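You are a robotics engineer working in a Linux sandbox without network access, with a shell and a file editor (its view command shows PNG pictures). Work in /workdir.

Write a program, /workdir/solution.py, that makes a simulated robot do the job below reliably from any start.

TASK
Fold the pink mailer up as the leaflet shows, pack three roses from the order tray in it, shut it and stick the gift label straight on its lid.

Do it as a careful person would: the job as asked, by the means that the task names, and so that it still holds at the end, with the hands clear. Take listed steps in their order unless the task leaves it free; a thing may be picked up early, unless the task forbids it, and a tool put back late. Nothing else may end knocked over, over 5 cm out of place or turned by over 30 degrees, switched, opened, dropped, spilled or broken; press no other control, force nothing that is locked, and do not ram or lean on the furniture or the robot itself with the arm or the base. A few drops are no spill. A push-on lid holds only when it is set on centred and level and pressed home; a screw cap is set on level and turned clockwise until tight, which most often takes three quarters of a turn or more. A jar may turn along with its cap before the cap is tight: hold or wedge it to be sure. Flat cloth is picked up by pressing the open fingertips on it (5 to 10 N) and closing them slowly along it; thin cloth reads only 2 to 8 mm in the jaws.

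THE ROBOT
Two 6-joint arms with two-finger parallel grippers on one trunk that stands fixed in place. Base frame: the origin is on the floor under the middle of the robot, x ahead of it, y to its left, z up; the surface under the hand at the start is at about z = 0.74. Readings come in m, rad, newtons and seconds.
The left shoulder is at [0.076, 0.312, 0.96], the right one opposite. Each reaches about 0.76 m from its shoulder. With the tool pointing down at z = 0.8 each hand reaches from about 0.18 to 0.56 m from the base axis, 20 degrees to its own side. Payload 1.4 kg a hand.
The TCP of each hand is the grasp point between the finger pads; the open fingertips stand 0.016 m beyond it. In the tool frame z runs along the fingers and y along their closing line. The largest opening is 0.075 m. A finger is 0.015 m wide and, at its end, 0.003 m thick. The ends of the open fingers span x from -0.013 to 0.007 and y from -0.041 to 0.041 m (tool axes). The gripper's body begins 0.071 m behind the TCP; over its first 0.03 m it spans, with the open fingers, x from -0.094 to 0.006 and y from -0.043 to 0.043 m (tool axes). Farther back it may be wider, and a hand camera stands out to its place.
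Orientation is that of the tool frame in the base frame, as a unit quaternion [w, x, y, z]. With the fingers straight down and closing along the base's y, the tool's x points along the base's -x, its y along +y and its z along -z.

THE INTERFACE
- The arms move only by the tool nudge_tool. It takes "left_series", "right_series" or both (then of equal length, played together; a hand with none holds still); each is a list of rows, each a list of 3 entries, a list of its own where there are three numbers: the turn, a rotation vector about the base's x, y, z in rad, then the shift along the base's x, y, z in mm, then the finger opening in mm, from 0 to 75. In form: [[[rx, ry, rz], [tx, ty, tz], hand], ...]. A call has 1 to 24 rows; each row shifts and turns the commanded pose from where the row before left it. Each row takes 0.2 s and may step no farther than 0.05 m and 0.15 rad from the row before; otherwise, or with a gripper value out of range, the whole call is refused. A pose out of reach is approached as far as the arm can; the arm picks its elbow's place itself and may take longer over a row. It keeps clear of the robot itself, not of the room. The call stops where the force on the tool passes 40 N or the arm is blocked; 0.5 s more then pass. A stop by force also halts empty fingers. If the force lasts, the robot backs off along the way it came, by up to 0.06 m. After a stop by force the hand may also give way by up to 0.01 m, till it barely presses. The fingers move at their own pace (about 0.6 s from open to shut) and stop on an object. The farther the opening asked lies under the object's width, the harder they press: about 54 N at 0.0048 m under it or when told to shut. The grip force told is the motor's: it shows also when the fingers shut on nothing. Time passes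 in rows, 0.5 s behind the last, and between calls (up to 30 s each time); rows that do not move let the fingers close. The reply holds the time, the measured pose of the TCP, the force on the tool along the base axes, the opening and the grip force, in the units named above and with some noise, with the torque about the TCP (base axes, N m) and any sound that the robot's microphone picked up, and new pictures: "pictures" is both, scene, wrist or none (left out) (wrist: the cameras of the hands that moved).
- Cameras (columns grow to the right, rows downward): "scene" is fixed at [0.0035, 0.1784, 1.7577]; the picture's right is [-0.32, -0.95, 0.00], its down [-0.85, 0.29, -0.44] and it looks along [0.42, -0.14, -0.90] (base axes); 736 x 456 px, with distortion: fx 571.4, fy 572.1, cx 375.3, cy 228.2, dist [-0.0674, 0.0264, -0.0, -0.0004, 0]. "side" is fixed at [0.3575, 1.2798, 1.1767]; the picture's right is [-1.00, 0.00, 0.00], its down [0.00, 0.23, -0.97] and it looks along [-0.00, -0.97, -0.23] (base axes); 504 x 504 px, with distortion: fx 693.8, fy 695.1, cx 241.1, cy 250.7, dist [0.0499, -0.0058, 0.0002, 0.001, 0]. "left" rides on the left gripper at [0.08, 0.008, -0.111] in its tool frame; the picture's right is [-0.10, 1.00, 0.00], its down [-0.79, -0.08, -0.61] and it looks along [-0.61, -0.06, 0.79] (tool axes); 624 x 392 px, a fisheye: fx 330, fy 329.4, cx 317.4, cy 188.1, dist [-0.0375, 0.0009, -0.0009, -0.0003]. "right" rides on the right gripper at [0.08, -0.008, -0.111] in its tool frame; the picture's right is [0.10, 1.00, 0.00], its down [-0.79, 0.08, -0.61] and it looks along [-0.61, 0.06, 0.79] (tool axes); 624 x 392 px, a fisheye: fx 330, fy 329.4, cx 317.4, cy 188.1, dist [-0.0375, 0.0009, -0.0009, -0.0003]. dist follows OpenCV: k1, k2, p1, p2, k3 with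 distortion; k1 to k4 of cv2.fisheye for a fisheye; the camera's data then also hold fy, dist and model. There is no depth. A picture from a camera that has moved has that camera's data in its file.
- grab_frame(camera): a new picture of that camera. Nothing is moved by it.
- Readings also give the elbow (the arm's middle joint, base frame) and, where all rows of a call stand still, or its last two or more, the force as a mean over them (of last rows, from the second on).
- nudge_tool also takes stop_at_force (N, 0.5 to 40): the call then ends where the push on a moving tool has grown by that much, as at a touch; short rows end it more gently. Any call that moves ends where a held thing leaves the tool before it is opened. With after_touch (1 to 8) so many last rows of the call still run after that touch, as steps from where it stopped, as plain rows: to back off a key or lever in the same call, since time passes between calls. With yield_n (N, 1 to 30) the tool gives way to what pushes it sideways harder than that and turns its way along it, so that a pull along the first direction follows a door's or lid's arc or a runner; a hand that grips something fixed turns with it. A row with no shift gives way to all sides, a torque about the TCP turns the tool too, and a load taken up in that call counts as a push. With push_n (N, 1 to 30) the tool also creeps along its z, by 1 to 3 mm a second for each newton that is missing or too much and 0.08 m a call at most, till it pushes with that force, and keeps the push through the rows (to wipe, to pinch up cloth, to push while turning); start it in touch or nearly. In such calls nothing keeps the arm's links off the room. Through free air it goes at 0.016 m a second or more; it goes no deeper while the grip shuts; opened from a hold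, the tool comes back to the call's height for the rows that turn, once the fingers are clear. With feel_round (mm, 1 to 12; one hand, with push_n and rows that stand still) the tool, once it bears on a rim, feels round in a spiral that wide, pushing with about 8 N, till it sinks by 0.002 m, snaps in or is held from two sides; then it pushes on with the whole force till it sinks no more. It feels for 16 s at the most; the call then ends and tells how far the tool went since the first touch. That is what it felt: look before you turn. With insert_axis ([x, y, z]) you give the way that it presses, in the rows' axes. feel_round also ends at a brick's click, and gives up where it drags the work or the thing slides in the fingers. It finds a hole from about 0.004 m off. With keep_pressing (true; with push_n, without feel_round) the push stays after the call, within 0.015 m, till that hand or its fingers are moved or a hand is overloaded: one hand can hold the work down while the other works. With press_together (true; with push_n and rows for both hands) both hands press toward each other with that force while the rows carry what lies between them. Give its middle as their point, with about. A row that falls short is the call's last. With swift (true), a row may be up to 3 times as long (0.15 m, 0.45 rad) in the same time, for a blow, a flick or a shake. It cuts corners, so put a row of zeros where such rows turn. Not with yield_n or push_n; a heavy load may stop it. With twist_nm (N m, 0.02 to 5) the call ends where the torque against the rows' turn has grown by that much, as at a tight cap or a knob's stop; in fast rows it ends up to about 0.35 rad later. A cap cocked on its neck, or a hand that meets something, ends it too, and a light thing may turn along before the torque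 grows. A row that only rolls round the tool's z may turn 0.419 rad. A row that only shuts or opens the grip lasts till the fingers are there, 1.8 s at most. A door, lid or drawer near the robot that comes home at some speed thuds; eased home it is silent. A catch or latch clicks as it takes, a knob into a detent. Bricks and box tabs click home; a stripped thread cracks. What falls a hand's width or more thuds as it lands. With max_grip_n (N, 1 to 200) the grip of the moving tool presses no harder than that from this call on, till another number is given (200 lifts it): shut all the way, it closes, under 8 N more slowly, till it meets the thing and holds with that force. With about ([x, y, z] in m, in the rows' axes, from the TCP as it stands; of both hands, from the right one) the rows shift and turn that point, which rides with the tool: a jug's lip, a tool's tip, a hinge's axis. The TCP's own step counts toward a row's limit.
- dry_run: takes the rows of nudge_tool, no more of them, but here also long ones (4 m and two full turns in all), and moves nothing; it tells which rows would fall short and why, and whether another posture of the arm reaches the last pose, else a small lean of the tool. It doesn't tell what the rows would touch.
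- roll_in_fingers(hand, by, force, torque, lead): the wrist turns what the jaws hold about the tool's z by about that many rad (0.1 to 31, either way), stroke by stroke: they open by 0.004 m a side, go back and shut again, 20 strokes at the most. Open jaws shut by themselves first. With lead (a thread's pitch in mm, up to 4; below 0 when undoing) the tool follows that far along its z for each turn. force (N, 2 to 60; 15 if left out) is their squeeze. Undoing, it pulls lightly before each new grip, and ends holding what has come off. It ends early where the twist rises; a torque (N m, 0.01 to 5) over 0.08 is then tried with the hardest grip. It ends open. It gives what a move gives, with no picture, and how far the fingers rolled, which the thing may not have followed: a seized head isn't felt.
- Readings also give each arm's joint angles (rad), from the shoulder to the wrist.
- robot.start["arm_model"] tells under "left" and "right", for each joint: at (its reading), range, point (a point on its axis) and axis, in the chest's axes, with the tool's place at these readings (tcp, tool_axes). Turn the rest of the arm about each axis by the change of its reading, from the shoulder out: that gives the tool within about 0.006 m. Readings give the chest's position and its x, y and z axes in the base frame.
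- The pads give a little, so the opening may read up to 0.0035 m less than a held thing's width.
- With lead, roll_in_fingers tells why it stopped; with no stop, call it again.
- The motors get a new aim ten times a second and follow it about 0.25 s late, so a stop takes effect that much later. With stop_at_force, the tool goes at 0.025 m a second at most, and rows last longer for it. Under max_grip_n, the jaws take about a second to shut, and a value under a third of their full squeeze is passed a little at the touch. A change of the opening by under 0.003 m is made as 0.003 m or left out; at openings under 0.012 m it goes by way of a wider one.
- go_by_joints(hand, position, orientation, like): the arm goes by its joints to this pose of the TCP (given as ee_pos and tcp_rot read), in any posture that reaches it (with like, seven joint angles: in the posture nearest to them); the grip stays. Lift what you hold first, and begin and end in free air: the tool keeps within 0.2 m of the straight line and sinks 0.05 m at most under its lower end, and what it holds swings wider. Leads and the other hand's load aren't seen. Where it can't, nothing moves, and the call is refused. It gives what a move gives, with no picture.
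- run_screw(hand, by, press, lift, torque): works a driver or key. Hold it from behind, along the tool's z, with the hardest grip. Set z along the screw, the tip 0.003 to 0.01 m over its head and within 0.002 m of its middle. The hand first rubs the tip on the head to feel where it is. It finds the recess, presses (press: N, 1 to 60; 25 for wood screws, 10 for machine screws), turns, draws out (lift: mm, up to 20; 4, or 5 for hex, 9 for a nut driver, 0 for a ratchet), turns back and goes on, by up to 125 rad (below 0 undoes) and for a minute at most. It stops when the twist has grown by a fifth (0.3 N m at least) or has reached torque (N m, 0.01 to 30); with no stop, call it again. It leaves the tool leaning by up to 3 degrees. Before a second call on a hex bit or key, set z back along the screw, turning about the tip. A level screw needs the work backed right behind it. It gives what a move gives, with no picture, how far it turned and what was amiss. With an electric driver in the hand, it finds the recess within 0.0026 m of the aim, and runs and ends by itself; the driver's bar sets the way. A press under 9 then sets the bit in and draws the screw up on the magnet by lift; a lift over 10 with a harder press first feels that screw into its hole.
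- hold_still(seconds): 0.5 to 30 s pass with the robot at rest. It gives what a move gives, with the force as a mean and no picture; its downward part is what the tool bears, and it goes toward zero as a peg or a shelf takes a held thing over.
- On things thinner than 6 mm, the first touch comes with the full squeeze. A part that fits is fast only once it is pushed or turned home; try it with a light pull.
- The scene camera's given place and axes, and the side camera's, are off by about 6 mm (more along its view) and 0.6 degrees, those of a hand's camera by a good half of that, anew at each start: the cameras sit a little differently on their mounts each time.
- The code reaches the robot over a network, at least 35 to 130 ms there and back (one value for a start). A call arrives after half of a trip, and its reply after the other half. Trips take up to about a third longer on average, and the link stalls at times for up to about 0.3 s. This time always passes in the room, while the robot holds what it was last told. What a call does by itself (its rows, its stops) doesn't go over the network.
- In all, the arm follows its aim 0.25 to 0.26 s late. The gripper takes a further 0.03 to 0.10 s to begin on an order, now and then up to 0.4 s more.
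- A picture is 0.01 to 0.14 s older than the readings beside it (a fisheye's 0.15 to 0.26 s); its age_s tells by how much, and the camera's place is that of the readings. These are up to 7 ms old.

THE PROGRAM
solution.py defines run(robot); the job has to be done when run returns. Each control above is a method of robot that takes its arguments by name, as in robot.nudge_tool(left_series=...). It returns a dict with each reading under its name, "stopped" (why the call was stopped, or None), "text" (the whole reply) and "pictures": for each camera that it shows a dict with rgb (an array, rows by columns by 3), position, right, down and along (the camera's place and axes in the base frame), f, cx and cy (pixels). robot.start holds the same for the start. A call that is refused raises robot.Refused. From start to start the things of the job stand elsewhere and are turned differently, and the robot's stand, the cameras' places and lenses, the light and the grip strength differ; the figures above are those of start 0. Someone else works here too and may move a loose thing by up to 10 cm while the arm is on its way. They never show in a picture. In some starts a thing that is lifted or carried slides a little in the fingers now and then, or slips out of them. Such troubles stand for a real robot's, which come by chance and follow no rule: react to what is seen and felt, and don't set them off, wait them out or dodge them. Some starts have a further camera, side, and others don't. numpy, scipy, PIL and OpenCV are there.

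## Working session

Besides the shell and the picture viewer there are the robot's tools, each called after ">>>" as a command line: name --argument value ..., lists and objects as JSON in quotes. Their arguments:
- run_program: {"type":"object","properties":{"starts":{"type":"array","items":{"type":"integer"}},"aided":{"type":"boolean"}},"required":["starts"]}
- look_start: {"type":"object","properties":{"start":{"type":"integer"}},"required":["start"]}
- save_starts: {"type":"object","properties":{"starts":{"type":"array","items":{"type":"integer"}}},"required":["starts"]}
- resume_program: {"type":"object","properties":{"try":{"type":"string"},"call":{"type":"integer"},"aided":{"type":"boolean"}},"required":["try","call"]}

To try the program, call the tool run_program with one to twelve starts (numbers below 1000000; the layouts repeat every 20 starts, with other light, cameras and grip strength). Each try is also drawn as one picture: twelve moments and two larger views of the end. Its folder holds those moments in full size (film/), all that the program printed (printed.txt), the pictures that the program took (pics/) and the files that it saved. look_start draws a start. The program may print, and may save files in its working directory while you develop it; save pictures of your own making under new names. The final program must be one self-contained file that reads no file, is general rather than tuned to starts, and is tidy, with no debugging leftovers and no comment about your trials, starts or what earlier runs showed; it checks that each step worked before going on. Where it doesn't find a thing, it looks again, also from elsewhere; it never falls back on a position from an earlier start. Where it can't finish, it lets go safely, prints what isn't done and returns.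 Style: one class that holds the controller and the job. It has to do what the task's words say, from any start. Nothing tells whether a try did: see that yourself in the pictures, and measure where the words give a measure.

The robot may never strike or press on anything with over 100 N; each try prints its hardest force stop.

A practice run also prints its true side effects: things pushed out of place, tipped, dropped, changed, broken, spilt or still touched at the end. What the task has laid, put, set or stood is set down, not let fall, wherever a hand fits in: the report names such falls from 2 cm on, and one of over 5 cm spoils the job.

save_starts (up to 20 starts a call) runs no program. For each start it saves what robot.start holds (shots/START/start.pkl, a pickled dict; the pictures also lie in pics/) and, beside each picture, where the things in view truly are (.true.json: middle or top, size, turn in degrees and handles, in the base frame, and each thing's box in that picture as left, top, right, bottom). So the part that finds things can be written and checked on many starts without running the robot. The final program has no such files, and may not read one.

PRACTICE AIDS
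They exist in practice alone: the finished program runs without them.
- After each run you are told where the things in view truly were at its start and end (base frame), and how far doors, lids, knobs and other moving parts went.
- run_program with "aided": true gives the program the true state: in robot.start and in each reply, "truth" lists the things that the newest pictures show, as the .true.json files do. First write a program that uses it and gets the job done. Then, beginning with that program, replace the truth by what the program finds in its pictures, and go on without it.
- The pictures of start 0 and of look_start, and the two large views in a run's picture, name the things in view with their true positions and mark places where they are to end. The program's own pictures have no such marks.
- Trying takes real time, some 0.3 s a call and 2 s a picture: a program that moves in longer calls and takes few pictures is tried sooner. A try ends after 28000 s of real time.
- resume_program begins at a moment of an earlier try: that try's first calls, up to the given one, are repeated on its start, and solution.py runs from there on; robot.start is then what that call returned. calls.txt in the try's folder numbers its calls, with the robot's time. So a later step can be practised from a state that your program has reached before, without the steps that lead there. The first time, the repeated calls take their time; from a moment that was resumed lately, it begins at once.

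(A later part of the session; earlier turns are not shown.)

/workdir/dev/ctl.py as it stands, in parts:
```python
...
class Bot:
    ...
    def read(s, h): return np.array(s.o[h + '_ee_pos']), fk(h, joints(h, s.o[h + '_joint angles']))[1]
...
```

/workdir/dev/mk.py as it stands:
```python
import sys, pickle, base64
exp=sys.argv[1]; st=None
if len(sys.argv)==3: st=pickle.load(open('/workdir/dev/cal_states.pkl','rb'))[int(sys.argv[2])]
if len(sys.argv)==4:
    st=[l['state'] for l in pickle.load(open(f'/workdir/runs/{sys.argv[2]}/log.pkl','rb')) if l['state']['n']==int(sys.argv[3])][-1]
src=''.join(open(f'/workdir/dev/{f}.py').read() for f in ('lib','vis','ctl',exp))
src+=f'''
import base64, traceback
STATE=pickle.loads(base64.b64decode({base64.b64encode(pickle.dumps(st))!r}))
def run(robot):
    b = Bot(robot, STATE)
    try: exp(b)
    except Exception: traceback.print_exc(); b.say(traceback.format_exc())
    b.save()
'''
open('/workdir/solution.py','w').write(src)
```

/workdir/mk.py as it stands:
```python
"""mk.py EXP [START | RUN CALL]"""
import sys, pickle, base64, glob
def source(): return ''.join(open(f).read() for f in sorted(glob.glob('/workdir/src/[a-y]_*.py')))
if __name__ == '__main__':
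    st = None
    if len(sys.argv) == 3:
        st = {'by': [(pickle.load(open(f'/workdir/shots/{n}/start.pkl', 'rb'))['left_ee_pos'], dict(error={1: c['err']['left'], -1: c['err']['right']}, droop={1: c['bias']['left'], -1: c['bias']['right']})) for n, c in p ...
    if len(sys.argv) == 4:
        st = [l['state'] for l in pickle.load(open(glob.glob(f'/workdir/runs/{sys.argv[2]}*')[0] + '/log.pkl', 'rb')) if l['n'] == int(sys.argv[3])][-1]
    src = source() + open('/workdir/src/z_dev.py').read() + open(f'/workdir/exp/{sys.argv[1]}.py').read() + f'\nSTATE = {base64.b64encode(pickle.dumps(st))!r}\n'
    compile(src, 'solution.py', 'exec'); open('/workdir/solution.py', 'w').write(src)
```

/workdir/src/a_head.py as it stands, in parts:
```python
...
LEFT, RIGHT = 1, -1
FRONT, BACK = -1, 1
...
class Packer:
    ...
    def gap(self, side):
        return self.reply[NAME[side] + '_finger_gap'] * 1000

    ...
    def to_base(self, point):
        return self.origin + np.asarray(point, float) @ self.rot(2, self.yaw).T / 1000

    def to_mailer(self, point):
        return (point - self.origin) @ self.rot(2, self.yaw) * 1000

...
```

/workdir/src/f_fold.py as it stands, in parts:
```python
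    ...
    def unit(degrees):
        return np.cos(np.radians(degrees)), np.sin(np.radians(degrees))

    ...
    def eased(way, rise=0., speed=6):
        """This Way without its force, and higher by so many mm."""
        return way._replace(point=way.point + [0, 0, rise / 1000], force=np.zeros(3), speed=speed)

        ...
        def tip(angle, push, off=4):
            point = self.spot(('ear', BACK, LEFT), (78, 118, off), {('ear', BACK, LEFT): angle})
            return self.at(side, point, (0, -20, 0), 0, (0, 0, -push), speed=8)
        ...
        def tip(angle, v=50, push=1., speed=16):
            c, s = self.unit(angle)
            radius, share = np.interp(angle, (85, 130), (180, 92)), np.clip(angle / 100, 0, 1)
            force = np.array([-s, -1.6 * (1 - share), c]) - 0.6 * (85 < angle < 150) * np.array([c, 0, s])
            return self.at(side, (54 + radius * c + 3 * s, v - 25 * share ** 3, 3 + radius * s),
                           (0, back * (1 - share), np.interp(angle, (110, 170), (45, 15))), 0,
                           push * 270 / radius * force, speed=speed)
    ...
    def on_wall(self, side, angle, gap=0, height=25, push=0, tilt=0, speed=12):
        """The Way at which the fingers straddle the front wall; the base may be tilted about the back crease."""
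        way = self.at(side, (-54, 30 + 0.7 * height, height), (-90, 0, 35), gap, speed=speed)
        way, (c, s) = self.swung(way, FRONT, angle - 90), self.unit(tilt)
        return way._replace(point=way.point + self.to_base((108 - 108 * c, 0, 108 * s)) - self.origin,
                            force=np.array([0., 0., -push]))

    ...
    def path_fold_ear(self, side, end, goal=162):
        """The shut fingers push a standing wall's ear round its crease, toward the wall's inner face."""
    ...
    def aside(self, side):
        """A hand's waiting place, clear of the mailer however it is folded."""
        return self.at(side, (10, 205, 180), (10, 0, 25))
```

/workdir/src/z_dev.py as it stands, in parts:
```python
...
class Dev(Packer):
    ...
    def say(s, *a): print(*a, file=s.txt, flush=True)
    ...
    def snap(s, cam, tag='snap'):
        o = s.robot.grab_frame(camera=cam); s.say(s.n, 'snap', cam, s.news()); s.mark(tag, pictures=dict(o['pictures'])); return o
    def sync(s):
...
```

```bash
cd /workdir; cat src/b_room.py src/f_fold.py src/z_dev.py
```

```text
    # ------------------------------------------------------------------ room to move

    def posture(self, side, way):
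        """The joint angles for a Way, and by how many mm (or half degrees) it is within reach."""
        tcp = way.point - way.axes @ [0, way.finger * way.gap / 2000, 0.016]
        q = self.solve(side, tcp, way.axes)
        miss = np.linalg.norm(self.chain(side, q)[0] - tcp)
        read = q - self.error[side][:6]
        return q, 115 * min((read - JOINT_LOW).min(), (JOINT_HIGH - read).min()) - 1000 * miss

    def balls(self, side, q, gap):
        """Middles and radii of balls that fill the fingers, the hand and the arm, in this order."""
        tcp, axes, axis, point = self.chain(side, q)
        finger = FINGER + [0, gap / 2, 0, 0]
        hand = np.vstack([finger, finger * [1, -1, 1, 1], HAND]) / 1000
        arm = np.vstack([point[4] + 0.065 * axis[4], np.linspace(point[3], point[2], 6)])
        return (np.vstack([tcp + (hand[:, :3] * [1, 1, -1] + [0, 0, 0.016]) @ axes.T, arm]),
                np.r_[hand[:, 3], [0.038] * len(arm)])

    @staticmethod
    def off_block(points, half):
        """Distances of points from a block about the origin; negative inside."""
        beyond = np.abs(points) - half
        return np.linalg.norm(np.maximum(beyond, 0), axis=-1) + np.minimum(beyond.max(-1), 0)

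    def off_thing(self, balls, thing):
        middle, yaw, half = thing
        return 1000 * (self.off_block((balls[0] - middle) @ self.rot(2, yaw), half) - balls[1]).min()

    def off_panel(self, balls, panel, fold):
        turn, shift = self.frame(panel, fold)
        low, high = np.r_[OUTLINE[panel].min(0), 0], np.r_[OUTLINE[panel].max(0), 3]
        points = (self.to_mailer(balls[0]) - shift) @ turn
        return (self.off_block(points - (low + high) / 2, (high - low) / 2) - 1000 * balls[1]).min()

    @staticmethod
    def apart(a, b):
        return 1000 * (np.linalg.norm(a[0][:, None] - b[0], axis=2) - a[1][:, None] - b[1]).min()

    # ------------------------------------------------------------------ paths for folding

    @staticmethod
    def unit(degrees):
        return np.cos(np.radians(degrees)), np.sin(np.radians(degrees))

    def turned(self, way, axis, angle, pivot):
        """This Way, turned about an axis of the mailer's frame through the pivot."""
        frame = self.rot(2, self.yaw)
        turn, pivot = frame @ self.rot(axis, np.radians(angle)) @ frame.T, self.to_base(pivot)
        return way._replace(point=pivot + turn @ (way.point - pivot), axes=turn @ way.axes, force=turn @ way.force)

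    def swung(self, way, end, angle):
        """This Way, turned along with the front or back wall."""
        return self.turned(way, 1, -end * angle, (54 * end, 0, 1.5))

    @staticmethod
    def eased(way, rise=0., speed=6):
        """This Way without its force, and higher by so many mm."""
        return way._replace(point=way.point + [0, 0, rise / 1000], force=np.zeros(3), speed=speed)

    def path_press(self, side, u, v, turn, push):
        return [self.at(side, (u, v, 80), turn), self.at(side, (u, v, 14), turn), self.at(side, (u, v, 3), turn, speed=4),
                self.at(side, (u, v, 3), turn, force=(0, 0, -push), speed=4)]

    def release(self, side, rise=90):
        way = self.way[side]
        self.go(side, self.eased(way), self.eased(way, 12), self.eased(way, rise, 25))

    def path_pry_ear(self, side, force=8.5):
        """One fingertip pushes on the cut edge of the flat back ear and takes it up by friction."""
        turn, u = (0, 0, 12), 77

        def edge(angle, push, lift, radius=49.5):
            c, s = self.unit(angle)
            return self.at(side, (u, 85 + radius * c, radius * s), turn, 50,
                           (0, -push * c - lift * s, lift * c - push * s), 1, 4)
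        return [self.at(side, (u, 142, 70), turn, 50, finger=1), self.at(side, (u, 142, 12), turn, 50, finger=1),
                edge(0, 0, -2, 57), *(edge(0, force * share, -2) for share in (.12, .25, .45, .6, .8, 1, 1)),
                *(edge(angle, np.interp(angle, (20, 50), (force, 6)), min(2, angle / 9)) for angle in range(4, 56, 4)),
                edge(45, 2, 1), self.at(side, (u, 142, 35), turn, 50, finger=1, speed=8)]

    def path_grip_ear(self, side, angle, back=8):
        """The outer finger slides down behind the lifted back ear and stands it up; then the fingers shut on it."""
        def pad(angle, out, depth, gap=40, push=2.5, off=0.):
            (c, s), (co, so) = self.unit(angle), self.unit(out)
            way = self.at(side, (72, 85 + 49.5 * c + 1.5 * s - depth * so + off, 49.5 * s - depth * co),
                          (0, 0, out), gap, (0, -push * s, push * c), 1, 5)
            return way._replace(axes=way.axes @ self.rot(1, np.radians(back)))
        depth = min(20, 49.5 * self.unit(angle)[1] - 1)
        return [pad(angle, 25, depth, push=0, off=8), pad(angle, 25, depth, push=0),
                *(pad(angle + (60 - angle) * share, 25, depth + (28 - depth) * share) for share in (.25, .5, .75, 1)),
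                pad(65, 25, 28, 26, 1), pad(65, 25, 28, 14, 1), pad(65, 25, 28, 0, 1, -1.5)]

    def path_flatten_ear(self, side):
        """The shut fingers press the back ear flat again."""
        def tip(angle, push, off=4):
            point = self.spot(('ear', BACK, LEFT), (78, 118, off), {('ear', BACK, LEFT): angle})
            return self.at(side, point, (0, -20, 0), 0, (0, 0, -push), speed=8)
        return [self.eased(tip(45, 0, 12), 45, 25), tip(45, 0, 12), tip(20, 2), tip(-8, 3), tip(15, 0),
                self.eased(tip(15, 0), 70, 25)]

    def path_turn_lid_over(self, side, start, back=-25):
        """The shut fingers go under the lifted tuck's side, swing the lid right over onto the base and press it."""
        def tip(angle, v=50, push=1., speed=16):
            c, s = self.unit(angle)
            radius, share = np.interp(angle, (85, 130), (180, 92)), np.clip(angle / 100, 0, 1)
            force = np.array([-s, -1.6 * (1 - share), c]) - 0.6 * (85 < angle < 150) * np.array([c, 0, s])
            return self.at(side, (54 + radius * c + 3 * s, v - 25 * share ** 3, 3 + radius * s),
                           (0, back * (1 - share), np.interp(angle, (110, 170), (45, 15))), 0,
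                           push * 270 / radius * force, speed=speed)
        return [tip(start + 15, 135, 0, 30), tip(start - 6, 115, 0, 20), tip(start - 6, 65, 0),
                tip(start + 3, 55, 0.6, 6), *(tip(angle) for angle in np.linspace(start + 12, 168, 14)),
                tip(176, push=3, speed=5)]

    def on_wall(self, side, angle, gap=0, height=25, push=0, tilt=0, speed=12):
        """The Way at which the fingers straddle the front wall; the base may be tilted about the back crease."""
        way = self.at(side, (-54, 30 + 0.7 * height, height), (-90, 0, 35), gap, speed=speed)
        way, (c, s) = self.swung(way, FRONT, angle - 90), self.unit(tilt)
        return way._replace(point=way.point + self.to_base((108 - 108 * c, 0, 108 * s)) - self.origin,
                            force=np.array([0., 0., -push]))

    def on_lid(self, side, angle, v=40, radius=135, push=0., speed=10):
        """The Way at which the shut fingers touch the inside of the lid, in line with the back wall."""
        c, s = self.unit(angle)
        return self.at(side, (54 + radius * c - 5 * s, v, radius * s + 5 * c), (0, -35 + (90 - angle) / 4, 35),
                       force=(push * s, 0, -push * c), speed=speed)

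    def path_fold_ear(self, side, end, goal=162):
        """The shut fingers push a standing wall's ear round its crease, toward the wall's inner face."""
        ear, wall = ('ear', end, LEFT), self.fold['wall', end]
        stages = (-25, 0, 25, 50, 100, 150)
        turns = {BACK: [(5, 5, 38), (5, 5, 40), (5, -3, 42), (15, -13, 40), (45, -30, 30), (50, -40, 25)],
                 FRONT: [(30, 5, 15), (30, 0, 15), (30, -8, 15), (35, -15, 15), (35, -22, 15), (10, -17, 15)]}[end]
        walls = {BACK: (wall, 88, 90, 90, 90, 88), FRONT: [wall] * 6}[end]

        def tip(angle, push=0.3, radius=34, speed=8):
            *turn, lean = [np.interp(angle, stages, column) for column in (*np.transpose(turns), walls)]
            point, ahead = self.spot(ear, [(80 * end, 85 + radius, -4), (80 * end, 85 + radius, -3)],
                                     {ear: angle, ('wall', end): lean})
            return self.at(side, point, turn, 0, (ahead - point - [0, 0, angle > 100]) * push, speed=speed)
        return [self.eased(tip(-15, 0, 90), 60, 30), tip(-20, 0, 72, 20), tip(-28, 0, speed=15),
                *(tip(angle) for angle in np.linspace(0, goal, 10)), tip(goal, 1.5), tip(goal, 1.5),
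                tip(goal * .75, 0), tip(goal * .45, 0), tip(goal * .3, 0, 60), self.eased(tip(goal * .3, 0, 90), 60, 25)]

    def path_roll(self, side, back=-25, u=-12):
        """The shut fingers raise a lifted side flap and roll it over; they open, straddle it and pinch it home."""
        def pad(v, z, out, gap, force=(0, 0), speed=6):
            return self.at(side, (u, v, z), (0, back, out), gap, (0, *force), -1, speed)

        def on_flap(angles, radius, out, gap, push, inward=0.):
            fold = {(part, LEFT): angle for part, angle in zip(('outer', 'top', 'inner'), angles)}
            _, v, z = self.spot(('inner', LEFT), (0, 152.1 + radius, -3), fold)
            c, s = self.unit(sum(angles))
            return pad(v, z, out, gap, (-push * s - inward, push * c))
        start = np.array([15, 0, 0])
        path = [pad(222, 70, 30, 0, speed=30), pad(215, 10, 30, 0, speed=12), pad(203, 10, 30, 0, (-1, 0)),
                pad(202, 12, 30, 0, (-2, 0.5))]
        path += [on_flap(start + share * ([80, 35, 10] - start), 42, 30 - 15 * share, 0, 1, 1.5 - 1.5 * share)
                 for share in np.linspace(.15, 1, 6)]
        path += [on_flap(angles, 37, out, 56, 3, 1) for angles, out in
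                 (((88, 35, 12), 13), ((90, 40, 20), 11), ((90, 45, 30), 8), ((90, 50, 40), 5))]
        path += [pad(50, 45, 0, 56, (0, -5), 5), pad(52, 20, 0, 56, (2, -3), 5)]
        path += [pad(85 - gap / 2, 20, 0, gap, (0, -2), 5) for gap in (46, 38, 30, 22, 15, 0)]
        return path

    def path_right_wall(self, side, goal=102):
        """The shut fingers reach behind the tuck and push the standing lid and back wall forward."""
        def tip(angle, v=45, speed=12):
            return self.at(side, self.spot('lid', (232, v, -4), {('wall', BACK): angle}), (60, 5, 40), speed=speed)
        start = self.fold['wall', BACK] - 14
        return [self.eased(tip(start, 170), 40, 30), self.eased(tip(start), 15, 20), tip(85), tip(goal, speed=6),
                tip(goal), tip(72, speed=8), self.eased(tip(72, 170), 20, 25)]

    def aside(self, side):
        """A hand's waiting place, clear of the mailer however it is folded."""
        return self.at(side, (10, 205, 180), (10, 0, 25))

import pickle, base64, traceback, time
np.set_printoptions(precision=3, suppress=True, linewidth=200)
TN = {'front wall': ('wall', FRONT), 'back wall': ('wall', BACK), 'lid': 'lid'}
for _s, _n in NAME.items():
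    TN.update({_n + ' front ear': ('ear', FRONT, _s), _n + ' back ear': ('ear', BACK, _s), _n + ' outer wall': ('outer', _s), _n + ' wall top': ('top', _s), _n + ' inner wall': ('inner', _s), _n + ' lid wing': ('wing', _s)})
SHORT = {v: ''.join(w[0] for w in k.split()) for k, v in TN.items()}; SHORT['tuck'] = 'tk'
class Spy:
    def __init__(s, robot, dev): s.__dict__.update(r=robot, d=dev)
    def __getattr__(s, name):
        f = getattr(s.r, name)
        if name in ('start', 'Refused'): return f
        def call(**kw):
            o = f(**kw); s.d.n += 1; s.d.note(o)
            if name != 'dry_run':
                extra = [l for l in o['text'].split('\n') if not l.startswith(('t:', 'left_', 'right_', 'chest', 'stops so far', 'left joints', 'right joints'))]
                if extra and name != 'grab_frame': s.d.say('   !!', str(extra)[:300])
            return o
        return call
class Dev(Packer):
    def __init__(s, robot, state):
        s.txt = open('log.txt', 'w'); s.n = 0; s.log = []; s.true = {}; s.shown = {}; s.things = {}
        super().__init__(robot); s.robot = Spy(robot, s)
        if state: s.__dict__.update(state)
        s.note(robot.start)
    def say(s, *a): print(*a, file=s.txt, flush=True)
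    def note(s, o):
        roses = []
        for t in o.get('truth') or []:
            s.things[t['name']] = t
            if t['name'] == 'rose': roses.append(t)
            if 'now' in t and t['name'].startswith('pink mailer '): s.true[TN.get(t['name'][12:], 'tuck')] = t['now']
        if roses: s.things['roses'] = roses
        if o.get('truth'):
            s.last_truth = o['truth']; T = {t['name'][12:]: t for t in o['truth'] if t['name'].startswith('pink mailer')}
            m = T.get('')
            if m and abs(m['tilt']) < 2:
                y = np.radians(m['yaw'] + 90); U = np.array([np.cos(y), np.sin(y), 0])
                def uz(n): p = (np.array(T[n]['pivot']) - m['centre']) * 1000; return complex(p @ U, p[2])
                if 'back wall' not in T:
                    for n in ('left back ear', 'right back ear', 'lid'):
                        if n in T: s.true['wall', BACK] = np.degrees(np.angle(uz(n) - 54))
                if 'front wall' not in T:
                    for n in ('left front ear', 'right front ear'):
                        if n in T: s.true['wall', FRONT] = np.degrees(np.angle(-np.conj(uz(n) + 54)))
                if 'lid' not in T:
                    w = np.exp(1j * np.radians(s.true.get(('wall', BACK), 0)))
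                    for n in ('left lid wing', 'right lid wing', 'tuck flap'):
                        if n in T: s.true['lid'] = np.degrees(np.angle((uz(n) - 54 - 57.3 * w) / w))
    def news(s):
        now = {SHORT[k]: round(v) for k, v in s.true.items()}
        m = s.things.get('pink mailer')
        if m: now['box'] = (*np.round(s.to_mailer(np.array(m['centre']))[:2]).astype(int).tolist(), round(m['yaw'] + 90 - np.degrees(s.yaw)), m['tilt'])
        out = ' '.join(f'{k}={v}' for k, v in sorted(now.items()) if s.shown.get(k, 0) != v); s.shown = now
        return out
    def state(s): return pickle.loads(pickle.dumps({k: ({a: tuple(b) for a, b in v.items()} if k == 'way' else v) for k, v in s.__dict__.items() if k not in ('robot', 'reply', 'log', 'txt')}))
    def mark(s, tag, **kw): s.log.append(dict(tag=tag, n=s.n, state=s.state(), reply={k: v for k, v in s.reply.items() if k != 'pictures'}, **kw))
    def move(s, paths, hold=0, tag='', **options):
        if not tag:
            low = {}; fold = {**s.fold, **s.true}
            for st in s.sample(paths):
                for h, w in st.items():
                    B = s.balls(h, s.posture(h, w)[0], w.gap)
                    for k in CREASES: low[SHORT[k]] = min(low.get(SHORT[k], 99), round(s.off_panel(B, k, fold)))
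            tag = 'near(' + ' '.join(f'{k}:{v}' for k, v in low.items() if v < 10) + ')'
        ok = super().move(paths, hold, **options); t = s.news()
        for h, p in paths.items():
            tip = s.tip(h); r = lambda x: np.round(x).astype(int).tolist()
            s.say(f"{s.n} {tag} {NAME[h][0]} {r(tip)} d={r(tip - s.to_mailer(p[-1].point))} F={r(np.array(s.reply[NAME[h] + '_contact_force']) @ s.rot(2, s.yaw))} g={s.gap(h):.1f} {t}".replace(', ', ',')); t = ''
        s.mark(tag); return ok
    def snap(s, cam, tag='snap'):
        o = s.robot.grab_frame(camera=cam); s.say(s.n, 'snap', cam, s.news()); s.mark(tag, pictures=dict(o['pictures'])); return o
    def sync(s):
        T = {t['name']: t for t in s.last_truth}; m = T.get('pink mailer') or s.things['pink mailer']
        K = {'front wall': (-54, 0), 'back wall': (54, 0), 'left outer wall': (0, 88.3), 'right outer wall': (0, -88.3)}
        a = [(0, 0)]; b = [m['centre'][:2]]
        for k, v in K.items():
            if 'pink mailer ' + k in T: a.append(v); b.append(T['pink mailer ' + k]['pivot'][:2])
        a = np.array(a) / 1000 @ [1, 1j]; b = np.array(b) @ [1, 1j]
        y = np.angle(np.sum((b - b.mean()) * np.conj(a - a.mean())) + 0.003 * np.exp(1j * np.radians(m['yaw'] + 90)))
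        c = b.mean() - a.mean() * np.exp(1j * y)
        s.origin, s.yaw = np.array([c.real, c.imag, 0.74]), y; s.fold.update(s.true)
def run(robot):
    st = pickle.loads(base64.b64decode(STATE))
    if st and 'by' in st: st = min(st['by'], key=lambda x: np.linalg.norm(np.subtract(x[0], robot.start['left_ee_pos'])))[1]
    if st and 'way' in st: st['way'] = {k: Way(*v) for k, v in st['way'].items()}
    b = Exp(robot, st)
    if st and 'way' not in st:
        for h in NAME: b.restart_path(h)
    try: b.exp()
    except Exception: b.say(traceback.format_exc())
    pickle.dump(b.log, open('log.pkl', 'wb'))
```

```bash
cd /workdir; cat exp/x8.py exp/x9.py exp/x11.py exp/x12.py; cat off.py opt.py
```

```text
class Exp(Dev):
    def exp(s):
        s.sync(); h = LEFT; o = RIGHT; W = ('wall', BACK); K = ('ear', BACK, h)
        def go(h, *P, **k):
            if not s.go(h, *P, pictures='wrist', **k): raise RuntimeError
        go(h, s.at(h, (60, 180, 150)))
        go(o, *s.path_press(o, 25, 15, (0, -20, 30), 20))
        P = s.path_pry_ear(h); go(h, *P[:2]); go(h, *P[2:-2], tag='pry'); go(h, *P[-2:], tag='free')
        P = s.path_grip_ear(h, s.true[K]); go(h, *P, hold=3, tag='grip'); g = s.eased(P[-1], speed=12)
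        go(h, *[s.swung(g, BACK, a) for a in range(7, 57, 7)], tag='raise')
        g = s.swung(g, BACK, 27); go(h, g, g._replace(gap=40, point=g.point + [0, .015 * h, 0]), s.eased(g._replace(gap=40, point=g.point + [-.02, .03 * h, 0]), 60, 15), tag='off')
class Exp(Dev):
    def exp(s):
        h = RIGHT; o = LEFT; W = ('wall', BACK)
        def go(h, *P, **k):
            if not s.go(h, *P, pictures='wrist', **k): raise RuntimeError
        def tip(a, r, n, t, speed=6):
            c, sn = s.unit(a)
            return s.at(h, (54 + r * c + 3 * sn, 25, 3 + r * sn), (0, 0, 25), 0, n * np.array([-sn, 0, c]) - t * np.array([c, 0, sn]), speed=speed)
        s.reply = s.robot.hold_still(seconds=10)
        go(h, tip(148, 54, 4, 0), tip(135, 56, 1, 0), tip(110, 75, 0, -1, 12), s.at(h, (70, 40, 120), (0, 0, 45), speed=15), s.at(h, (85, 60, 170), (0, 0, 45)), s.at(h, (85, 160, 170), (0, 0, 45)), s.aside(h), tag='back')
        s.release(o, 120); go(o, s.at(o, (0, 230, 220))); s.sync(); w = s.true[W]
        go(h, s.on_lid(h, w + 18, 160, 190, speed=25), s.on_lid(h, w + 18, 0, 190, speed=25))
        for a in (80, 65, 50, 35, 25): go(h, s.on_lid(h, a, 0, 190, push=.3), tag='tip%d' % a)
        h, o = o, h; t = s.things['pink mailer']['tilt']
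        go(o, s.at(o, (150, 100, 220), (-30, -10, 35)), s.on_wall(o, t, 60, 110, tilt=t, speed=30), s.on_wall(o, t, 60, 80, tilt=t, speed=25), s.on_wall(o, t, 60, tilt=t), tag='straddle')
        go(o, s.on_wall(o, t, tilt=t), hold=4, tag='grip')
        go(o, *[s.on_wall(o, t + (90 - t) * x, push=3 + 7 * (x == 1), tilt=t * (1 - x)) for x in np.linspace(.1, 1, 10)], tag='down')
        s.sync()
        P = s.path_fold_ear(h, BACK)
        go(h, s.aside(h), *P[:3]); go(h, *P[3:9], tag='ear')
        for p in P[9:14]: go(h, p, tag='ear')
        go(h, p, hold=15, tag='ear'); go(h, *P[15:], s.aside(h), tag='ear out')
class Exp(Dev):
    def exp(s):
        h = LEFT; o = RIGHT; W = ('wall', BACK)
        def go(h, *P, **k):
            if not s.go(h, *P, pictures='wrist', **k): raise RuntimeError
        s.sync()
        for end in (BACK, FRONT):
            P = s.path_fold_ear(h, end)
            go(h, s.aside(h), *P[:3]); go(h, *P[3:15], hold=8, tag='ear'); go(h, *P[15:], s.aside(h), tag='ear out')
        s.sync(); P = s.path_right_wall(h); go(h, *P[:2]); go(h, *P[2:5], tag='nudge'); go(h, *P[5:], s.aside(h), tag='away')
        s.sync(); hold = s.way[o]; P = s.path_roll(h)
        go(h, P[0])
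        go(o, s.turned(hold._replace(force=hold.force * .3, speed=4), 0, 7 * h, (0, 88 * o, 0)), tag='tilt')
        go(h, *P[1:3], tag='under')
        s.move({h: [P[3]], o: [hold._replace(speed=4)]}, pictures='wrist', tag='level')
        for a, b in ((4, 10), (10, 14), (14, 15)):
            go(h, *P[a:b], tag='roll%d' % b)
        s.sync()
        def w(v, z, out, f): return s.at(h, (-10, v, z), (0, -23, out), 56, (0, *f), -1, 4)
        go(h, w(64, 38, -2, (2, -3)), tag='a'); go(h, w(73, 28, -4, (3, -4)), tag='b'); go(h, w(79, 20, -5, (4, -5)), tag='c'); go(h, w(81, 14, -5, (7, -7)), tag='d')
        go(h, w(76, 20, -5, (0, 0)), w(65, 20, -5, (0, 0)), tag='off')
        s.snap('side')
class Exp(Dev):
    def exp(s):
        h = LEFT; o = RIGHT; W = ('wall', BACK)
        def go(h, *P, **k):
            if not s.go(h, *P, pictures='wrist', **k): raise RuntimeError
        s.sync()
        def w(z, gap, f=0, u=-12): return s.at(h, (u, 85, z), (0, -25, 0), gap, (0, 0, -f), 0, 5)
        go(h, w(14, 0)); go(h, w(14, 12), hold=2, tag='loose')
        for g in (4, 8, 14):
            go(h, w(42, 12), tag='up'); go(h, w(42, 0), hold=6, max_grip_n=g, tag='grip%d' % g)
            go(h, w(40, 0, 1.5 * g), w(15, 0, 1.5 * g), tag='slide'); go(h, w(s.tip(h)[2], 0)); go(h, w(s.tip(h)[2], 12), hold=2, tag='loose')
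"""offline helpers: from off import *"""
import sys, pickle, json, glob, io
sys.path.insert(0, '/workdir')
import mk
exec(mk.source(), globals())
np.set_printoptions(precision=1, suppress=True, linewidth=200)
class Fake:
    class Refused(Exception): pass
    def __init__(s, n): s.start = pickle.load(open(f'/workdir/shots/{n}/start.pkl', 'rb'))
def bot(x=.35, y=0, yaw=0, n=5):
    b = Packer(Fake(n)); b.origin = np.array([x, y, .74]); b.yaw = np.radians(yaw); return b
def setfold(b, **kw):
    for k in CREASES:
        n = k if isinstance(k, str) else k[0]
        if n == 'wall': n = 'front' if k[1] == FRONT else 'back'
        if n in kw: b.fold[k] = kw[n]
def chk(b, tag, ways, fold=None, lim=12):
    B = {}; out = tag
    for h, w in ways.items():
        q, m = b.posture(h, w); B[h] = b.balls(h, q, w.gap)
        far = np.linalg.norm(B[h][0] - w.point, axis=1) > 0.008; F = (B[h][0][far], B[h][1][far])
        near = {(k if isinstance(k, str) else k[0] + ''.join('+' if x > 0 else '-' for x in k[1:])): round(d) for k in CREASES if (d := b.off_panel(F, k, {**b.fold, **(fold or {})})) < lim}
        out += f' | {NAME[h][0]} reach={m:.0f} trunk={b.off_thing(B[h], TRUNK):.0f} table={1000 * (F[0][:, 2] - F[1] - .74).min():.0f} q={np.round(np.degrees(q)).astype(int).tolist()} {near}'
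    if len(B) == 2: out += f' | apart={b.apart(B[1], B[-1]):.0f}'
    print(out.replace(', ', ',').replace("'", '').replace(': ', ':'))
def score(b, h, w, fold, skip=(), other=None, detail=False, cap=12):
    q, m = b.posture(h, w); B = b.balls(h, q, w.gap)
    far = np.linalg.norm(B[0] - w.point, axis=1) > 0.022; F = (B[0][far], B[1][far])
    d = dict(reach=m - 8, trunk=b.off_thing(B, TRUNK) + 5, table=1000 * (F[0][:, 2] - F[1] - .74).min() - 3)
    if other is not None: d['apart'] = b.apart(B, b.balls(-h, b.posture(-h, other)[0], other.gap))
    if min(d.values()) < -5 and not detail: return min(d.values())
    for k in CREASES:
        if k not in skip: d[k] = b.off_panel(F, k, {**b.fold, **fold})
    if detail: return {k: round(v) for k, v in d.items() if v < cap}
    return min(cap, min(d.values()))
def search(tag, cases, ref=(0, 0, 0), spins=range(-120, 61, 30), backs=range(-50, 21, 10), outs=range(-10, 61, 10), cap=12):
    """cases: list of f(turn)->(b,h,w,fold,skip,other)"""
    R = []
    for t in product(spins, backs, outs):
        sc = cap
        for c in cases:
            sc = min(sc, score(*c(t), cap=cap))
            if sc < -5: break
        R.append((round(sc), -np.linalg.norm((np.array(t) - ref) * [.5, 1, 1]), t))
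    R.sort(reverse=True); print(tag, [(r[0], r[2]) for r in R[:5]], sum(r[0] >= R[0][0] for r in R), [score(*c(R[0][2]), detail=True, cap=cap) for c in cases][:2]); return R[0][2]
def truth(n):
    T = {}
    for f in glob.glob(f'/workdir/shots/{n}/pics/*.true.json'):
        j = json.load(open(f)); j = j['things'] if isinstance(j, dict) else j
        for t in j: T[(t['name'], *np.round(t['centre'], 2)) if t['name'] == 'rose' else t['name']] = t
    return T
"""vectorised orientation search"""
from off import *
def Rm(v): return Rotation.from_rotvec(v).as_matrix()
def grid(spins=range(-120, 106, 15), backs=range(-45, 46, 5), outs=range(-20, 56, 5)): return np.array(list(product(spins, backs, outs)), float)
def clear(b, h, point, G, gap=0, finger=0, fold=None, touch=(), other=None, things=(), skip=(), near=.022, slack=12):
    """clearances for all turns G; touch: panels that the fingertip works on"""
    r = np.radians(G); Z = np.zeros(len(G))
    A = b.rot(2, b.yaw) @ Rm(np.c_[-h * r[:, 2], r[:, 1], Z]) @ Rm(np.c_[Z, Z, h * r[:, 0]]) @ DOWN
    p = b.to_base(np.array(point, float) * [1, h, 1]); tcp = p - A @ [0, h * finger * gap / 2000, .016]
    q = b.solve(h, tcp, A)
    T = Rm(np.c_[Z, Z, q[:, 0]]); Y = lambda a: T @ Rm(np.c_[Z, a, Z])
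    up = b.shoulder(h) + T @ [.02, 0, 0]; el = up + Y(q[:, 1]) @ [0, 0, .264]; fo = el + Y(q[:, 1] + q[:, 2] - np.pi / 2) @ [.245, 0, .06]
    P = Y(q[:, 1] + q[:, 2] + q[:, 3] - np.pi); wr = fo - .074 * P[:, :, 2]
    miss = np.linalg.norm(wr + A @ TOOL - tcp, axis=1)
    f = FINGER + [0, gap / 2, 0, 0]; H = np.vstack([f, f * [1, -1, 1, 1], HAND]) / 1000
    C = tcp[:, None] + np.einsum('nij,kj->nki', A, H[:, :3] * [1, 1, -1] + [0, 0, .016])
    C = np.concatenate([C, (wr + .065 * P[:, :, 0])[:, None], np.linspace(fo, el, 6, axis=1)], 1); R = np.r_[H[:, 3], [.038] * 7]
    far = np.linalg.norm(C[0] - p, axis=1) > near
    d = dict(reach=115 * np.minimum((q - JOINT_LOW).min(1), (JOINT_HIGH - q).min(1)) - 1000 * miss - 4)
    def off(t, m=slice(None)): return 1000 * (b.off_block((C[:, m] - t[0]) @ b.rot(2, t[1]), t[2]) - R[m]).min(1)
    d['trunk'] = off(TRUNK) - 8; d['table'] = 1000 * (C[:, far, 2] - R[far] - .74).min(1)
    for i, t in enumerate(things): d['thing%d' % i] = off(t)
    if other is not None:
        O = b.balls(-h, b.posture(-h, other)[0], other.gap)
        d['apart'] = np.min([1000 * (np.linalg.norm(C - o, axis=2) - R - ro).min(1) for o, ro in zip(*O)], 0) - 3
    M = b.to_mailer(C); F = {**b.fold, **(fold or {})}
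    for k in CREASES:
        if k in skip: continue
        turn, shift = b.frame(k, F); m = far if k in touch else slice(None); X = (M[:, m] - shift) @ turn
        o = cv2.convexHull(OUTLINE[k].astype(np.float32))[:, 0].astype(float); e = np.roll(o, -1, 0) - o; n = np.c_[e[:, 1], -e[:, 0]]; n /= np.linalg.norm(n, axis=1)[:, None]
        n *= np.sign(((o - o.mean(0)) * n).sum(1))[:, None]
        a = (X[..., :2] @ n.T - (o * n).sum(1)).max(-1); c = np.abs(X[..., 2] - 1.5) - 1.5
        dist = np.hypot(np.maximum(a, 0), np.maximum(c, 0)) + np.minimum(np.maximum(a, c), 0)
        d[k] = (dist - 1000 * R[m]).min(1) + (slack if k in touch else 0)
    return d
def nm(k): return k if isinstance(k, str) else k[0] + ''.join('+' if x > 0 else '-' for x in k[1:])
def dp(tag, steps, G, cap=12, smooth=.002, ref=None, wref=.0005):
    """steps: list of (label, [clear dicts])"""
    S = [np.min([np.min(list(d.values()), 0) for d in ds], 0) for _, ds in steps]
    cost = [np.maximum(cap - s, 0) ** 1.5 + (0 if ref is None else wref * (((G - ref) * [.4, 1, 1]) ** 2).sum(1)) for s in S]
    D = smooth * (((G[:, None] - G).astype(np.float32) * np.float32([.6, 1, 1])) ** 2).sum(2) if len(S) > 1 else None
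    acc = cost[0]; back = []
    for c in cost[1:]:
        t = D + acc.astype(np.float32); back.append(t.argmin(1)); acc = t.min(1) + c
    i = [acc.argmin()]
    for bk in back[::-1]: i.append(bk[i[-1]])
    print(tag)
    for (l, ds), k, s in zip(steps, i[::-1], S): print('  ', l, G[k].astype(int).tolist(), round(s[k]), low(ds, k, cap))
def low(ds, k, cap=12):
    w = {}
    for d in ds:
        for a, v in d.items():
            if v[k] < cap: w[nm(a)] = min(w.get(nm(a), 99), round(v[k]))
    return str(w).replace("'", '').replace(': ', ':')
def thing(b, u, v, z, h=1):
    """block given by ranges in the mailer's frame"""
    lo, hi = np.array([u[0], v[0], 0.]), np.array([u[1], v[1], z]); return (b.to_base((lo + hi) / 2 * [1, h, 1]), b.yaw, np.abs(hi - lo) / 2000)
```

```bash
cd /workdir; ls runs | tail -8; ./lg 1; cat runs/037*/log.txt | cut -c1-300
```

```text
037_start5
038_start5
039_start5
040_start15
040_start17
041_start5
042_start5
043_start5
043_start5
24 back r [12,-203,181] d=[2,2,1] F=[4,-1,0] g=0.0 bw=99 fw=2 lbe=-43 rbe=-77 riw=1
25 near(liw:-1) l [11,173,118] d=[1,3,-5] F=[0,-1,-2] g=0.0 bw=100 fw=0
26 near() l [2,231,219] d=[2,1,-1] F=[-5,1,-2] g=0.0 rbe=-40 rwt=1
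27 near() r [-41,-3,160] d=[-1,-3,-5] F=[-2,-3,0] g=0.0 bw=99
28 tip80 r [83,0,188] d=[1,0,0] F=[-6,0,-2] g=0.0 box=(4,-1,0,2) bw=82 l=0 lbe=-40 rbe=-37
29 tip65 r [132,-1,175] d=[2,-1,1] F=[-6,-1,-2] g=0.0 box=(9,-1,1,17) rbe=-36
30 tip50 r [175,0,148] d=[2,0,-1] F=[-6,-1,0] g=0.0 box=(20,-1,1,32) l=-1 lbe=-39 rbe=-34
31 tip35 r [208,-1,113] d=[2,-1,0] F=[-6,-1,0] g=0.0 box=(36,-1,0,49) lbe=-37 rbe=-33
32 tip25 r [225,-1,84] d=[1,-1,-1] F=[-9,-1,1] g=0.0 box=(53,-1,0,63) lbe=-36 rbe=-31
34 straddle r [-7,-49,116] d=[-1,-2,-3] F=[-2,-3,0] g=60.0 box=(68,-1,0,75) bw=83
35 grip r [-4,-48,118] d=[2,0,-1] F=[-1,-2,1] g=0.0 
36 down r [-76,-70,5] d=[-22,-23,-20] F=[-3,0,1] g=0.0 
37 near(lbe:-4 llw:4) l [45,144,2] d=[-33,31,-22] F=[1,5,3] g=0.0 box=(0,0,0,75) l=0 lbe=-35
38 ear l [4,104,15] d=[-16,13,-12] F=[3,4,0] g=0.0 box=(0,-32,4,78) bw=86 lbe=-34 liw=-10 low=-11 lwt=-11 row=2
39 ear l [4,89,12] d=[-16,10,-15] F=[3,1,-2] g=0.0 box=(19,-29,2,90) bw=101 lbe=-23 low=-38 row=1
40 ear l [13,80,16] d=[-11,10,-12] F=[1,2,1] g=0.0 box=(31,-29,0,89) bw=104 l=1 liw=-4 low=-55 lwt=-5 row=-1
41 ear l [22,76,16] d=[-8,16,-12] F=[-4,4,2] g=0.0 box=(38,-28,-1,88) bw=105 lbe=-24 liw=-2 low=-66 lwt=-2
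42 ear l [37,73,17] d=[-2,18,-11] F=[-3,5,3] g=0.0 box=(52,-30,-1,87) bw=108 lbe=-26 liw=-1 low=-70 lwt=-1 row=-4
43 ear l [38,73,17] d=[-1,18,-11] F=[-3,6,2] g=0.0 low=-71 row=-5
44 ear l [38,72,16] d=[-1,18,-12] F=[-4,5,2] g=0.0 box=(52,-31,-1,87) lbe=-25
45 ear out l [12,203,180] d=[2,-2,0] F=[-7,0,-2] g=0.0 box=(25,-30,0,76) bw=92 low=-39 lwt=-2 riw=-2 row=-1 rwt=-2
54  l [-19,223,67] d=[-7,1,-3] F=[3,1,-1] g=0.0 
55 tilt r [-51,-53,27] d=[-1,-5,-3] F=[2,2,3] g=2.0 box=(2,-4,-1,4) fw=90 row=3 rwt=2
56 under l [-15,204,9] d=[-3,1,-1] F=[-3,3,2] g=0.0 box=(3,-4,-1,4)
57 snap side 
58 level l [-15,200,11] d=[-3,-2,-1] F=[-1,2,-4] g=0.0 box=(3,-6,-1,0) liw=4 low=8 lwt=4 row=1 rwt=1
58 level r [-51,-53,22] d=[0,-8,-3] F=[-3,-5,10] g=2.0 
59 roll7 l [-13,145,88] d=[-1,-4,1] F=[-1,2,-3] g=0.0 bw=83 l=-1 lbe=78 liw=11 low=45 lwt=14
60 roll10 l [-12,75,99] d=[0,0,-2] F=[-3,5,1] g=0.0 bw=79 l=2 lbe=90 lfe=90 liw=6 low=90 lwt=10
61 roll12 l [-13,47,88] d=[-1,-7,2] F=[-3,5,2] g=55.4 liw=14 lwt=43
62 roll14 l [-13,39,67] d=[-1,-7,-1] F=[-2,3,2] g=55.6 l=3 lbe=92 liw=26 lwt=60
63 roll15 l [-14,48,40] d=[-2,-2,-5] F=[-1,3,3] g=55.8 lbe=89 lfe=89 liw=61 low=87 lwt=71
64 roll16 l [-20,60,12] d=[-8,8,-8] F=[-1,-2,3] g=55.8 bw=81 liw=94 low=89 lwt=69
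65 roll19 l [-19,67,13] d=[-7,-3,-7] F=[2,-5,-2] g=30.4 box=(3,-4,-1,0) bw=80 liw=101 lwt=67
66 roll23 l [-20,78,13] d=[-8,-7,-7] F=[1,-5,0] g=8.5 box=(3,-3,-1,0) bw=81 lbe=90 lfe=90 liw=112 low=90 lwt=68
67 snap side 
```

View /workdir/start0/pics/000_scene.png

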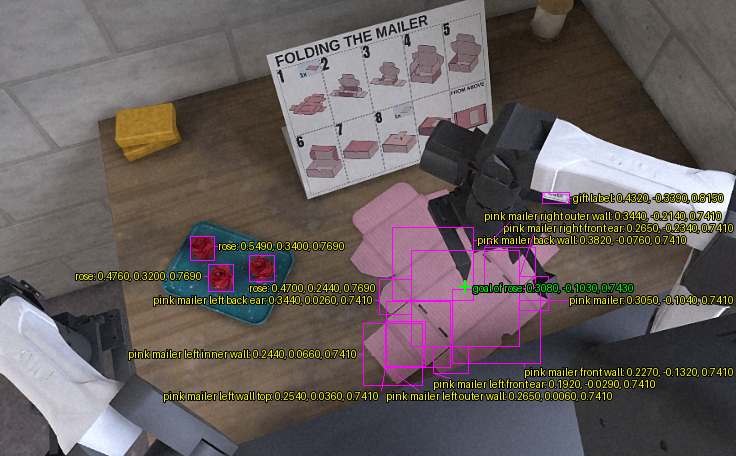

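```bash
cd /workdir; cat > exp/x13.py <<'EOF'
class Exp(Dev):
    def exp(s):
        h = LEFT; o = RIGHT; W = ('wall', BACK)
        def go(h, *P, **k):
            if not s.go(h, *P, pictures='wrist', **k): raise RuntimeError
        s.snap('side')
        t = s.things['pink mailer']['tilt']; c, sn = s.unit(t)
        d = s.to_mailer(np.array(s.things['pink mailer']['centre'])) - [54 - 54 * c, 0, 54 * sn]; s.say('off', d, t, s.true)
        s.origin = s.to_base([d[0], d[1], 0]); z = d[2]
        up = lambda w, k=1: w._replace(point=w.point + [0, 0, k * z / 1000])
        go(o, up(s.on_wall(o, t, 60, 70, tilt=t)), up(s.on_wall(o, t, 60, tilt=t)), tag='straddle')
        go(o, up(s.on_wall(o, t, tilt=t)), hold=4, tag='grip')
        if s.gap(o) < 1: return
        go(o, *[up(s.on_wall(o, t + (90 - t) * x, push=3 + 7 * (x == 1), tilt=t * (1 - x)), 1 - x) for x in np.linspace(.1, 1, 10)], tag='down')
        s.snap('side'); s.sync(); s.say(s.origin, s.yaw)
EOF
python3 mk.py x13 043 34
```

```text
(no output)
```

>>> resume_program --try "043_start5" --call 34 --aided true

```text
start 5: the program ran to its end; ended at 124 s after 5 calls; force stops 0; side effects: gift mailer front is still touched; picture: runs/044_start5/film.png
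truly, at the start (base frame, m): pink mailer middle [0.375, -0.074, 0.741], turned -93.0 degrees; rose middle [0.431, 0.299, 0.769], turned -173.0 degrees; pink mailer inside top [0.379, -0.075, 0.743], turned -93.0 degrees; rose middle [0.396, 0.232, 0.769], turned 117.0 degrees; rose middle [0.507, 0.288, 0.769], turned -103.0 degrees; gift label middle [0.42, -0.405, 0.815], turned -66.0 degrees; pink mailer front wall middle [0.293, -0.07, 0.741], turned to -0.0 degrees (shut 90.0, open 0.0); pink mailer right front ear middle [0.288, -0.178, 0.741], turned to -0.0 degrees (shut 90.0, open 0.0); pink mailer right outer wall middle [0.369, -0.191, 0.741], turned to 0.0 degrees (shut 90.0, open 0.0); pink mailer right wall top middle [0.367, -0.223, 0.741], turned to -0.0 degrees (shut 90.0, open 0.0); pink mailer right inner wall middle [0.365, -0.254, 0.741], turned to -0.0 degrees (shut 90.0, open 0.0); pink mailer back wall middle [0.458, -0.079, 0.741], turned to -0.0 degrees (shut 90.0, open 0.0); pink mailer right back ear middle [0.45, -0.187, 0.741], turned to 0.0 degrees (shut 90.0, open 0.0); pink mailer left front ear middle [0.3, 0.038, 0.741], turned to -0.0 degrees (shut 90.0, open 0.0); pink mailer left outer wall middle [0.381, 0.043, 0.741], turned to 0.0 degrees (shut 90.0, open 0.0); pink mailer left wall top middle [0.383, 0.074, 0.741], turned to -0.0 degrees (shut 90.0, open 0.0)
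truly, at the end (base frame, m): pink mailer middle [0.398, -0.08, 0.741], turned -92.0 degrees; rose middle [0.431, 0.299, 0.769], turned -173.0 degrees; pink mailer inside top [0.402, -0.08, 0.743], turned -92.0 degrees; rose middle [0.396, 0.232, 0.769], turned 117.0 degrees; rose middle [0.507, 0.288, 0.769], turned -103.0 degrees; gift label middle [0.42, -0.405, 0.815], turned -66.0 degrees; pink mailer front wall middle [0.345, -0.078, 0.77], turned to 90.5 degrees (shut 90.0, open 0.0); pink mailer right front ear middle [0.341, -0.186, 0.769], turned to 0.0 degrees (shut 90.0, open 0.0); pink mailer right outer wall middle [0.394, -0.197, 0.742], turned to 0.6 degrees (shut 90.0, open 0.0); pink mailer right wall top middle [0.393, -0.228, 0.742], turned to 1.3 degrees (shut 90.0, open 0.0); pink mailer back wall middle [0.455, -0.082, 0.77], turned to 83.9 degrees (shut 90.0, open 0.0); pink mailer right back ear middle [0.458, -0.189, 0.768], turned to -17.6 degrees (shut 90.0, open 0.0); pink mailer right inner wall middle [0.392, -0.26, 0.744], turned to 1.3 degrees (shut 90.0, open 0.0); pink mailer right lid wing middle [0.46, -0.18, 0.851], turned to 0.0 degrees (shut 90.0, open 0.0); pink mailer lid middle [0.464, -0.082, 0.85], turned to 0.0 degrees (shut 90.0, open 0.0); pink mailer left front ear middle [0.349, 0.031, 0.769], turned to 1.3 degrees (shut 90.0, open 0.0)
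truly, parts that move: pink mailer front wall turns from 90 (shut) to 0 (open) degrees: -0 at the start, -1.2 to 90.5 on the way, 90.5 at the end; pink mailer right front ear turns from 90 (shut) to 0 (open) degrees: -0 at the start, -0 to -0 on the way, 0 at the end; pink mailer right outer wall turns from 90 (shut) to 0 (open) degrees: 0 at the start, 0 to 0.6 on the way, 0.6 at the end; pink mailer right wall top turns from 90 (shut) to 0 (open) degrees: -0 at the start, -0 to 1.3 on the way, 1.3 at the end; pink mailer right inner wall turns from 90 (shut) to 0 (open) degrees: -0 at the start, -0 to 1.3 on the way, 1.3 at the end; pink mailer back wall turns from 90 (shut) to 0 (open) degrees: -0 at the start, -0 to 162 on the way, 83.9 at the end; pink mailer right back ear turns from 90 (shut) to 0 (open) degrees: 0 at the start, -77.2 to 0 on the way, -17.6 at the end; pink mailer left front ear turns from 90 (shut) to 0 (open) degrees: -0 at the start, -0 to 1.4 on the way, 1.3 at the end
```

```bash
cd /workdir; ./lg; C=2 S=0.9 ./mo side 2
```

```text
044_start5
35 snap side 
off [28.232 -1.344 26.84 ] 75 {('wall', -1): 0.0, ('ear', -1, -1): 0.0, ('outer', -1): 0.0, ('top', -1): 1.3, ('inner', -1): 1.3, ('wall', 1): 82.6, ('ear', 1, -1): -30.7, ('ear', -1, 1): 1.4, ('outer', 1): 0.0, ('top', 1): -0.3, ('wing', -1): 0.0, 'lid': -0.7, ('ear', 1, 1): -35.9, ('inner', 1): 0.3, 'tuck': -0.0, ('wing', 1): 
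36 straddle r [20,-50,156] d=[0,-2,0] F=[0,-1,1] g=60.0 box=(47,-4,1,85) bw=92 rbe=-29
37 grip r [21,-48,156] d=[1,-1,1] F=[0,-1,1] g=2.4 box=(42,-3,0,76) bw=86 fw=-1 rbe=-28
38 down r [-57,-48,30] d=[-3,0,5] F=[-5,-3,19] g=2.4 box=(-6,-4,1,0) bw=84 fw=90 l=0 rbe=-18 row=1
39 snap side 
[ 0.398 -0.08   0.74 ] -0.03541801562544642
```

View /workdir/tmp/a.png

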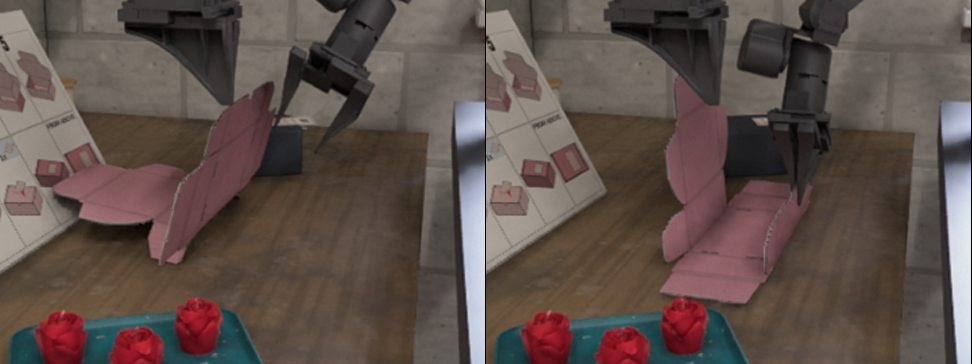

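```bash
cd /workdir; python3 - <<'EOF'
import re
p='src/f_fold.py'; t=open(p).read()
t=t.replace("""        return [self.eased(tip(-15, 0, 90), 60, 30), tip(-20, 0, 72, 20), tip(-28, 0, speed=15),
                *(tip(angle) for angle in np.linspace(0, goal, 10))""","""        start = self.fold['ear', end, side]
        return [self.eased(tip(start - 15, 0, 90), 60, 30), tip(start - 20, 0, 72, 20), tip(start - 28, 0, speed=15),
                *(tip(angle) for angle in np.linspace(start, goal, 10))""")
open(p,'w').write(t)
EOF
cat > exp/x14.py <<'EOF'
class Exp(Dev):
    def exp(s):
        h = LEFT; o = RIGHT; W = ('wall', BACK)
        def go(h, *P, **k):
            if not s.go(h, *P, pictures='wrist', **k): raise RuntimeError
        go(h, s.aside(h)); s.sync()
        for end in (BACK, FRONT):
            P = s.path_fold_ear(h, end)
            go(h, *P[:3]); go(h, *P[3:9], tag='ear'); go(h, *P[9:12], tag='ear'); go(h, *P[12:15], hold=15, tag='ear'); go(h, *P[15:], s.aside(h), tag='ear out')
        s.snap('side')
EOF
python3 mk.py x14 044 39
```

```text
(no output)
```

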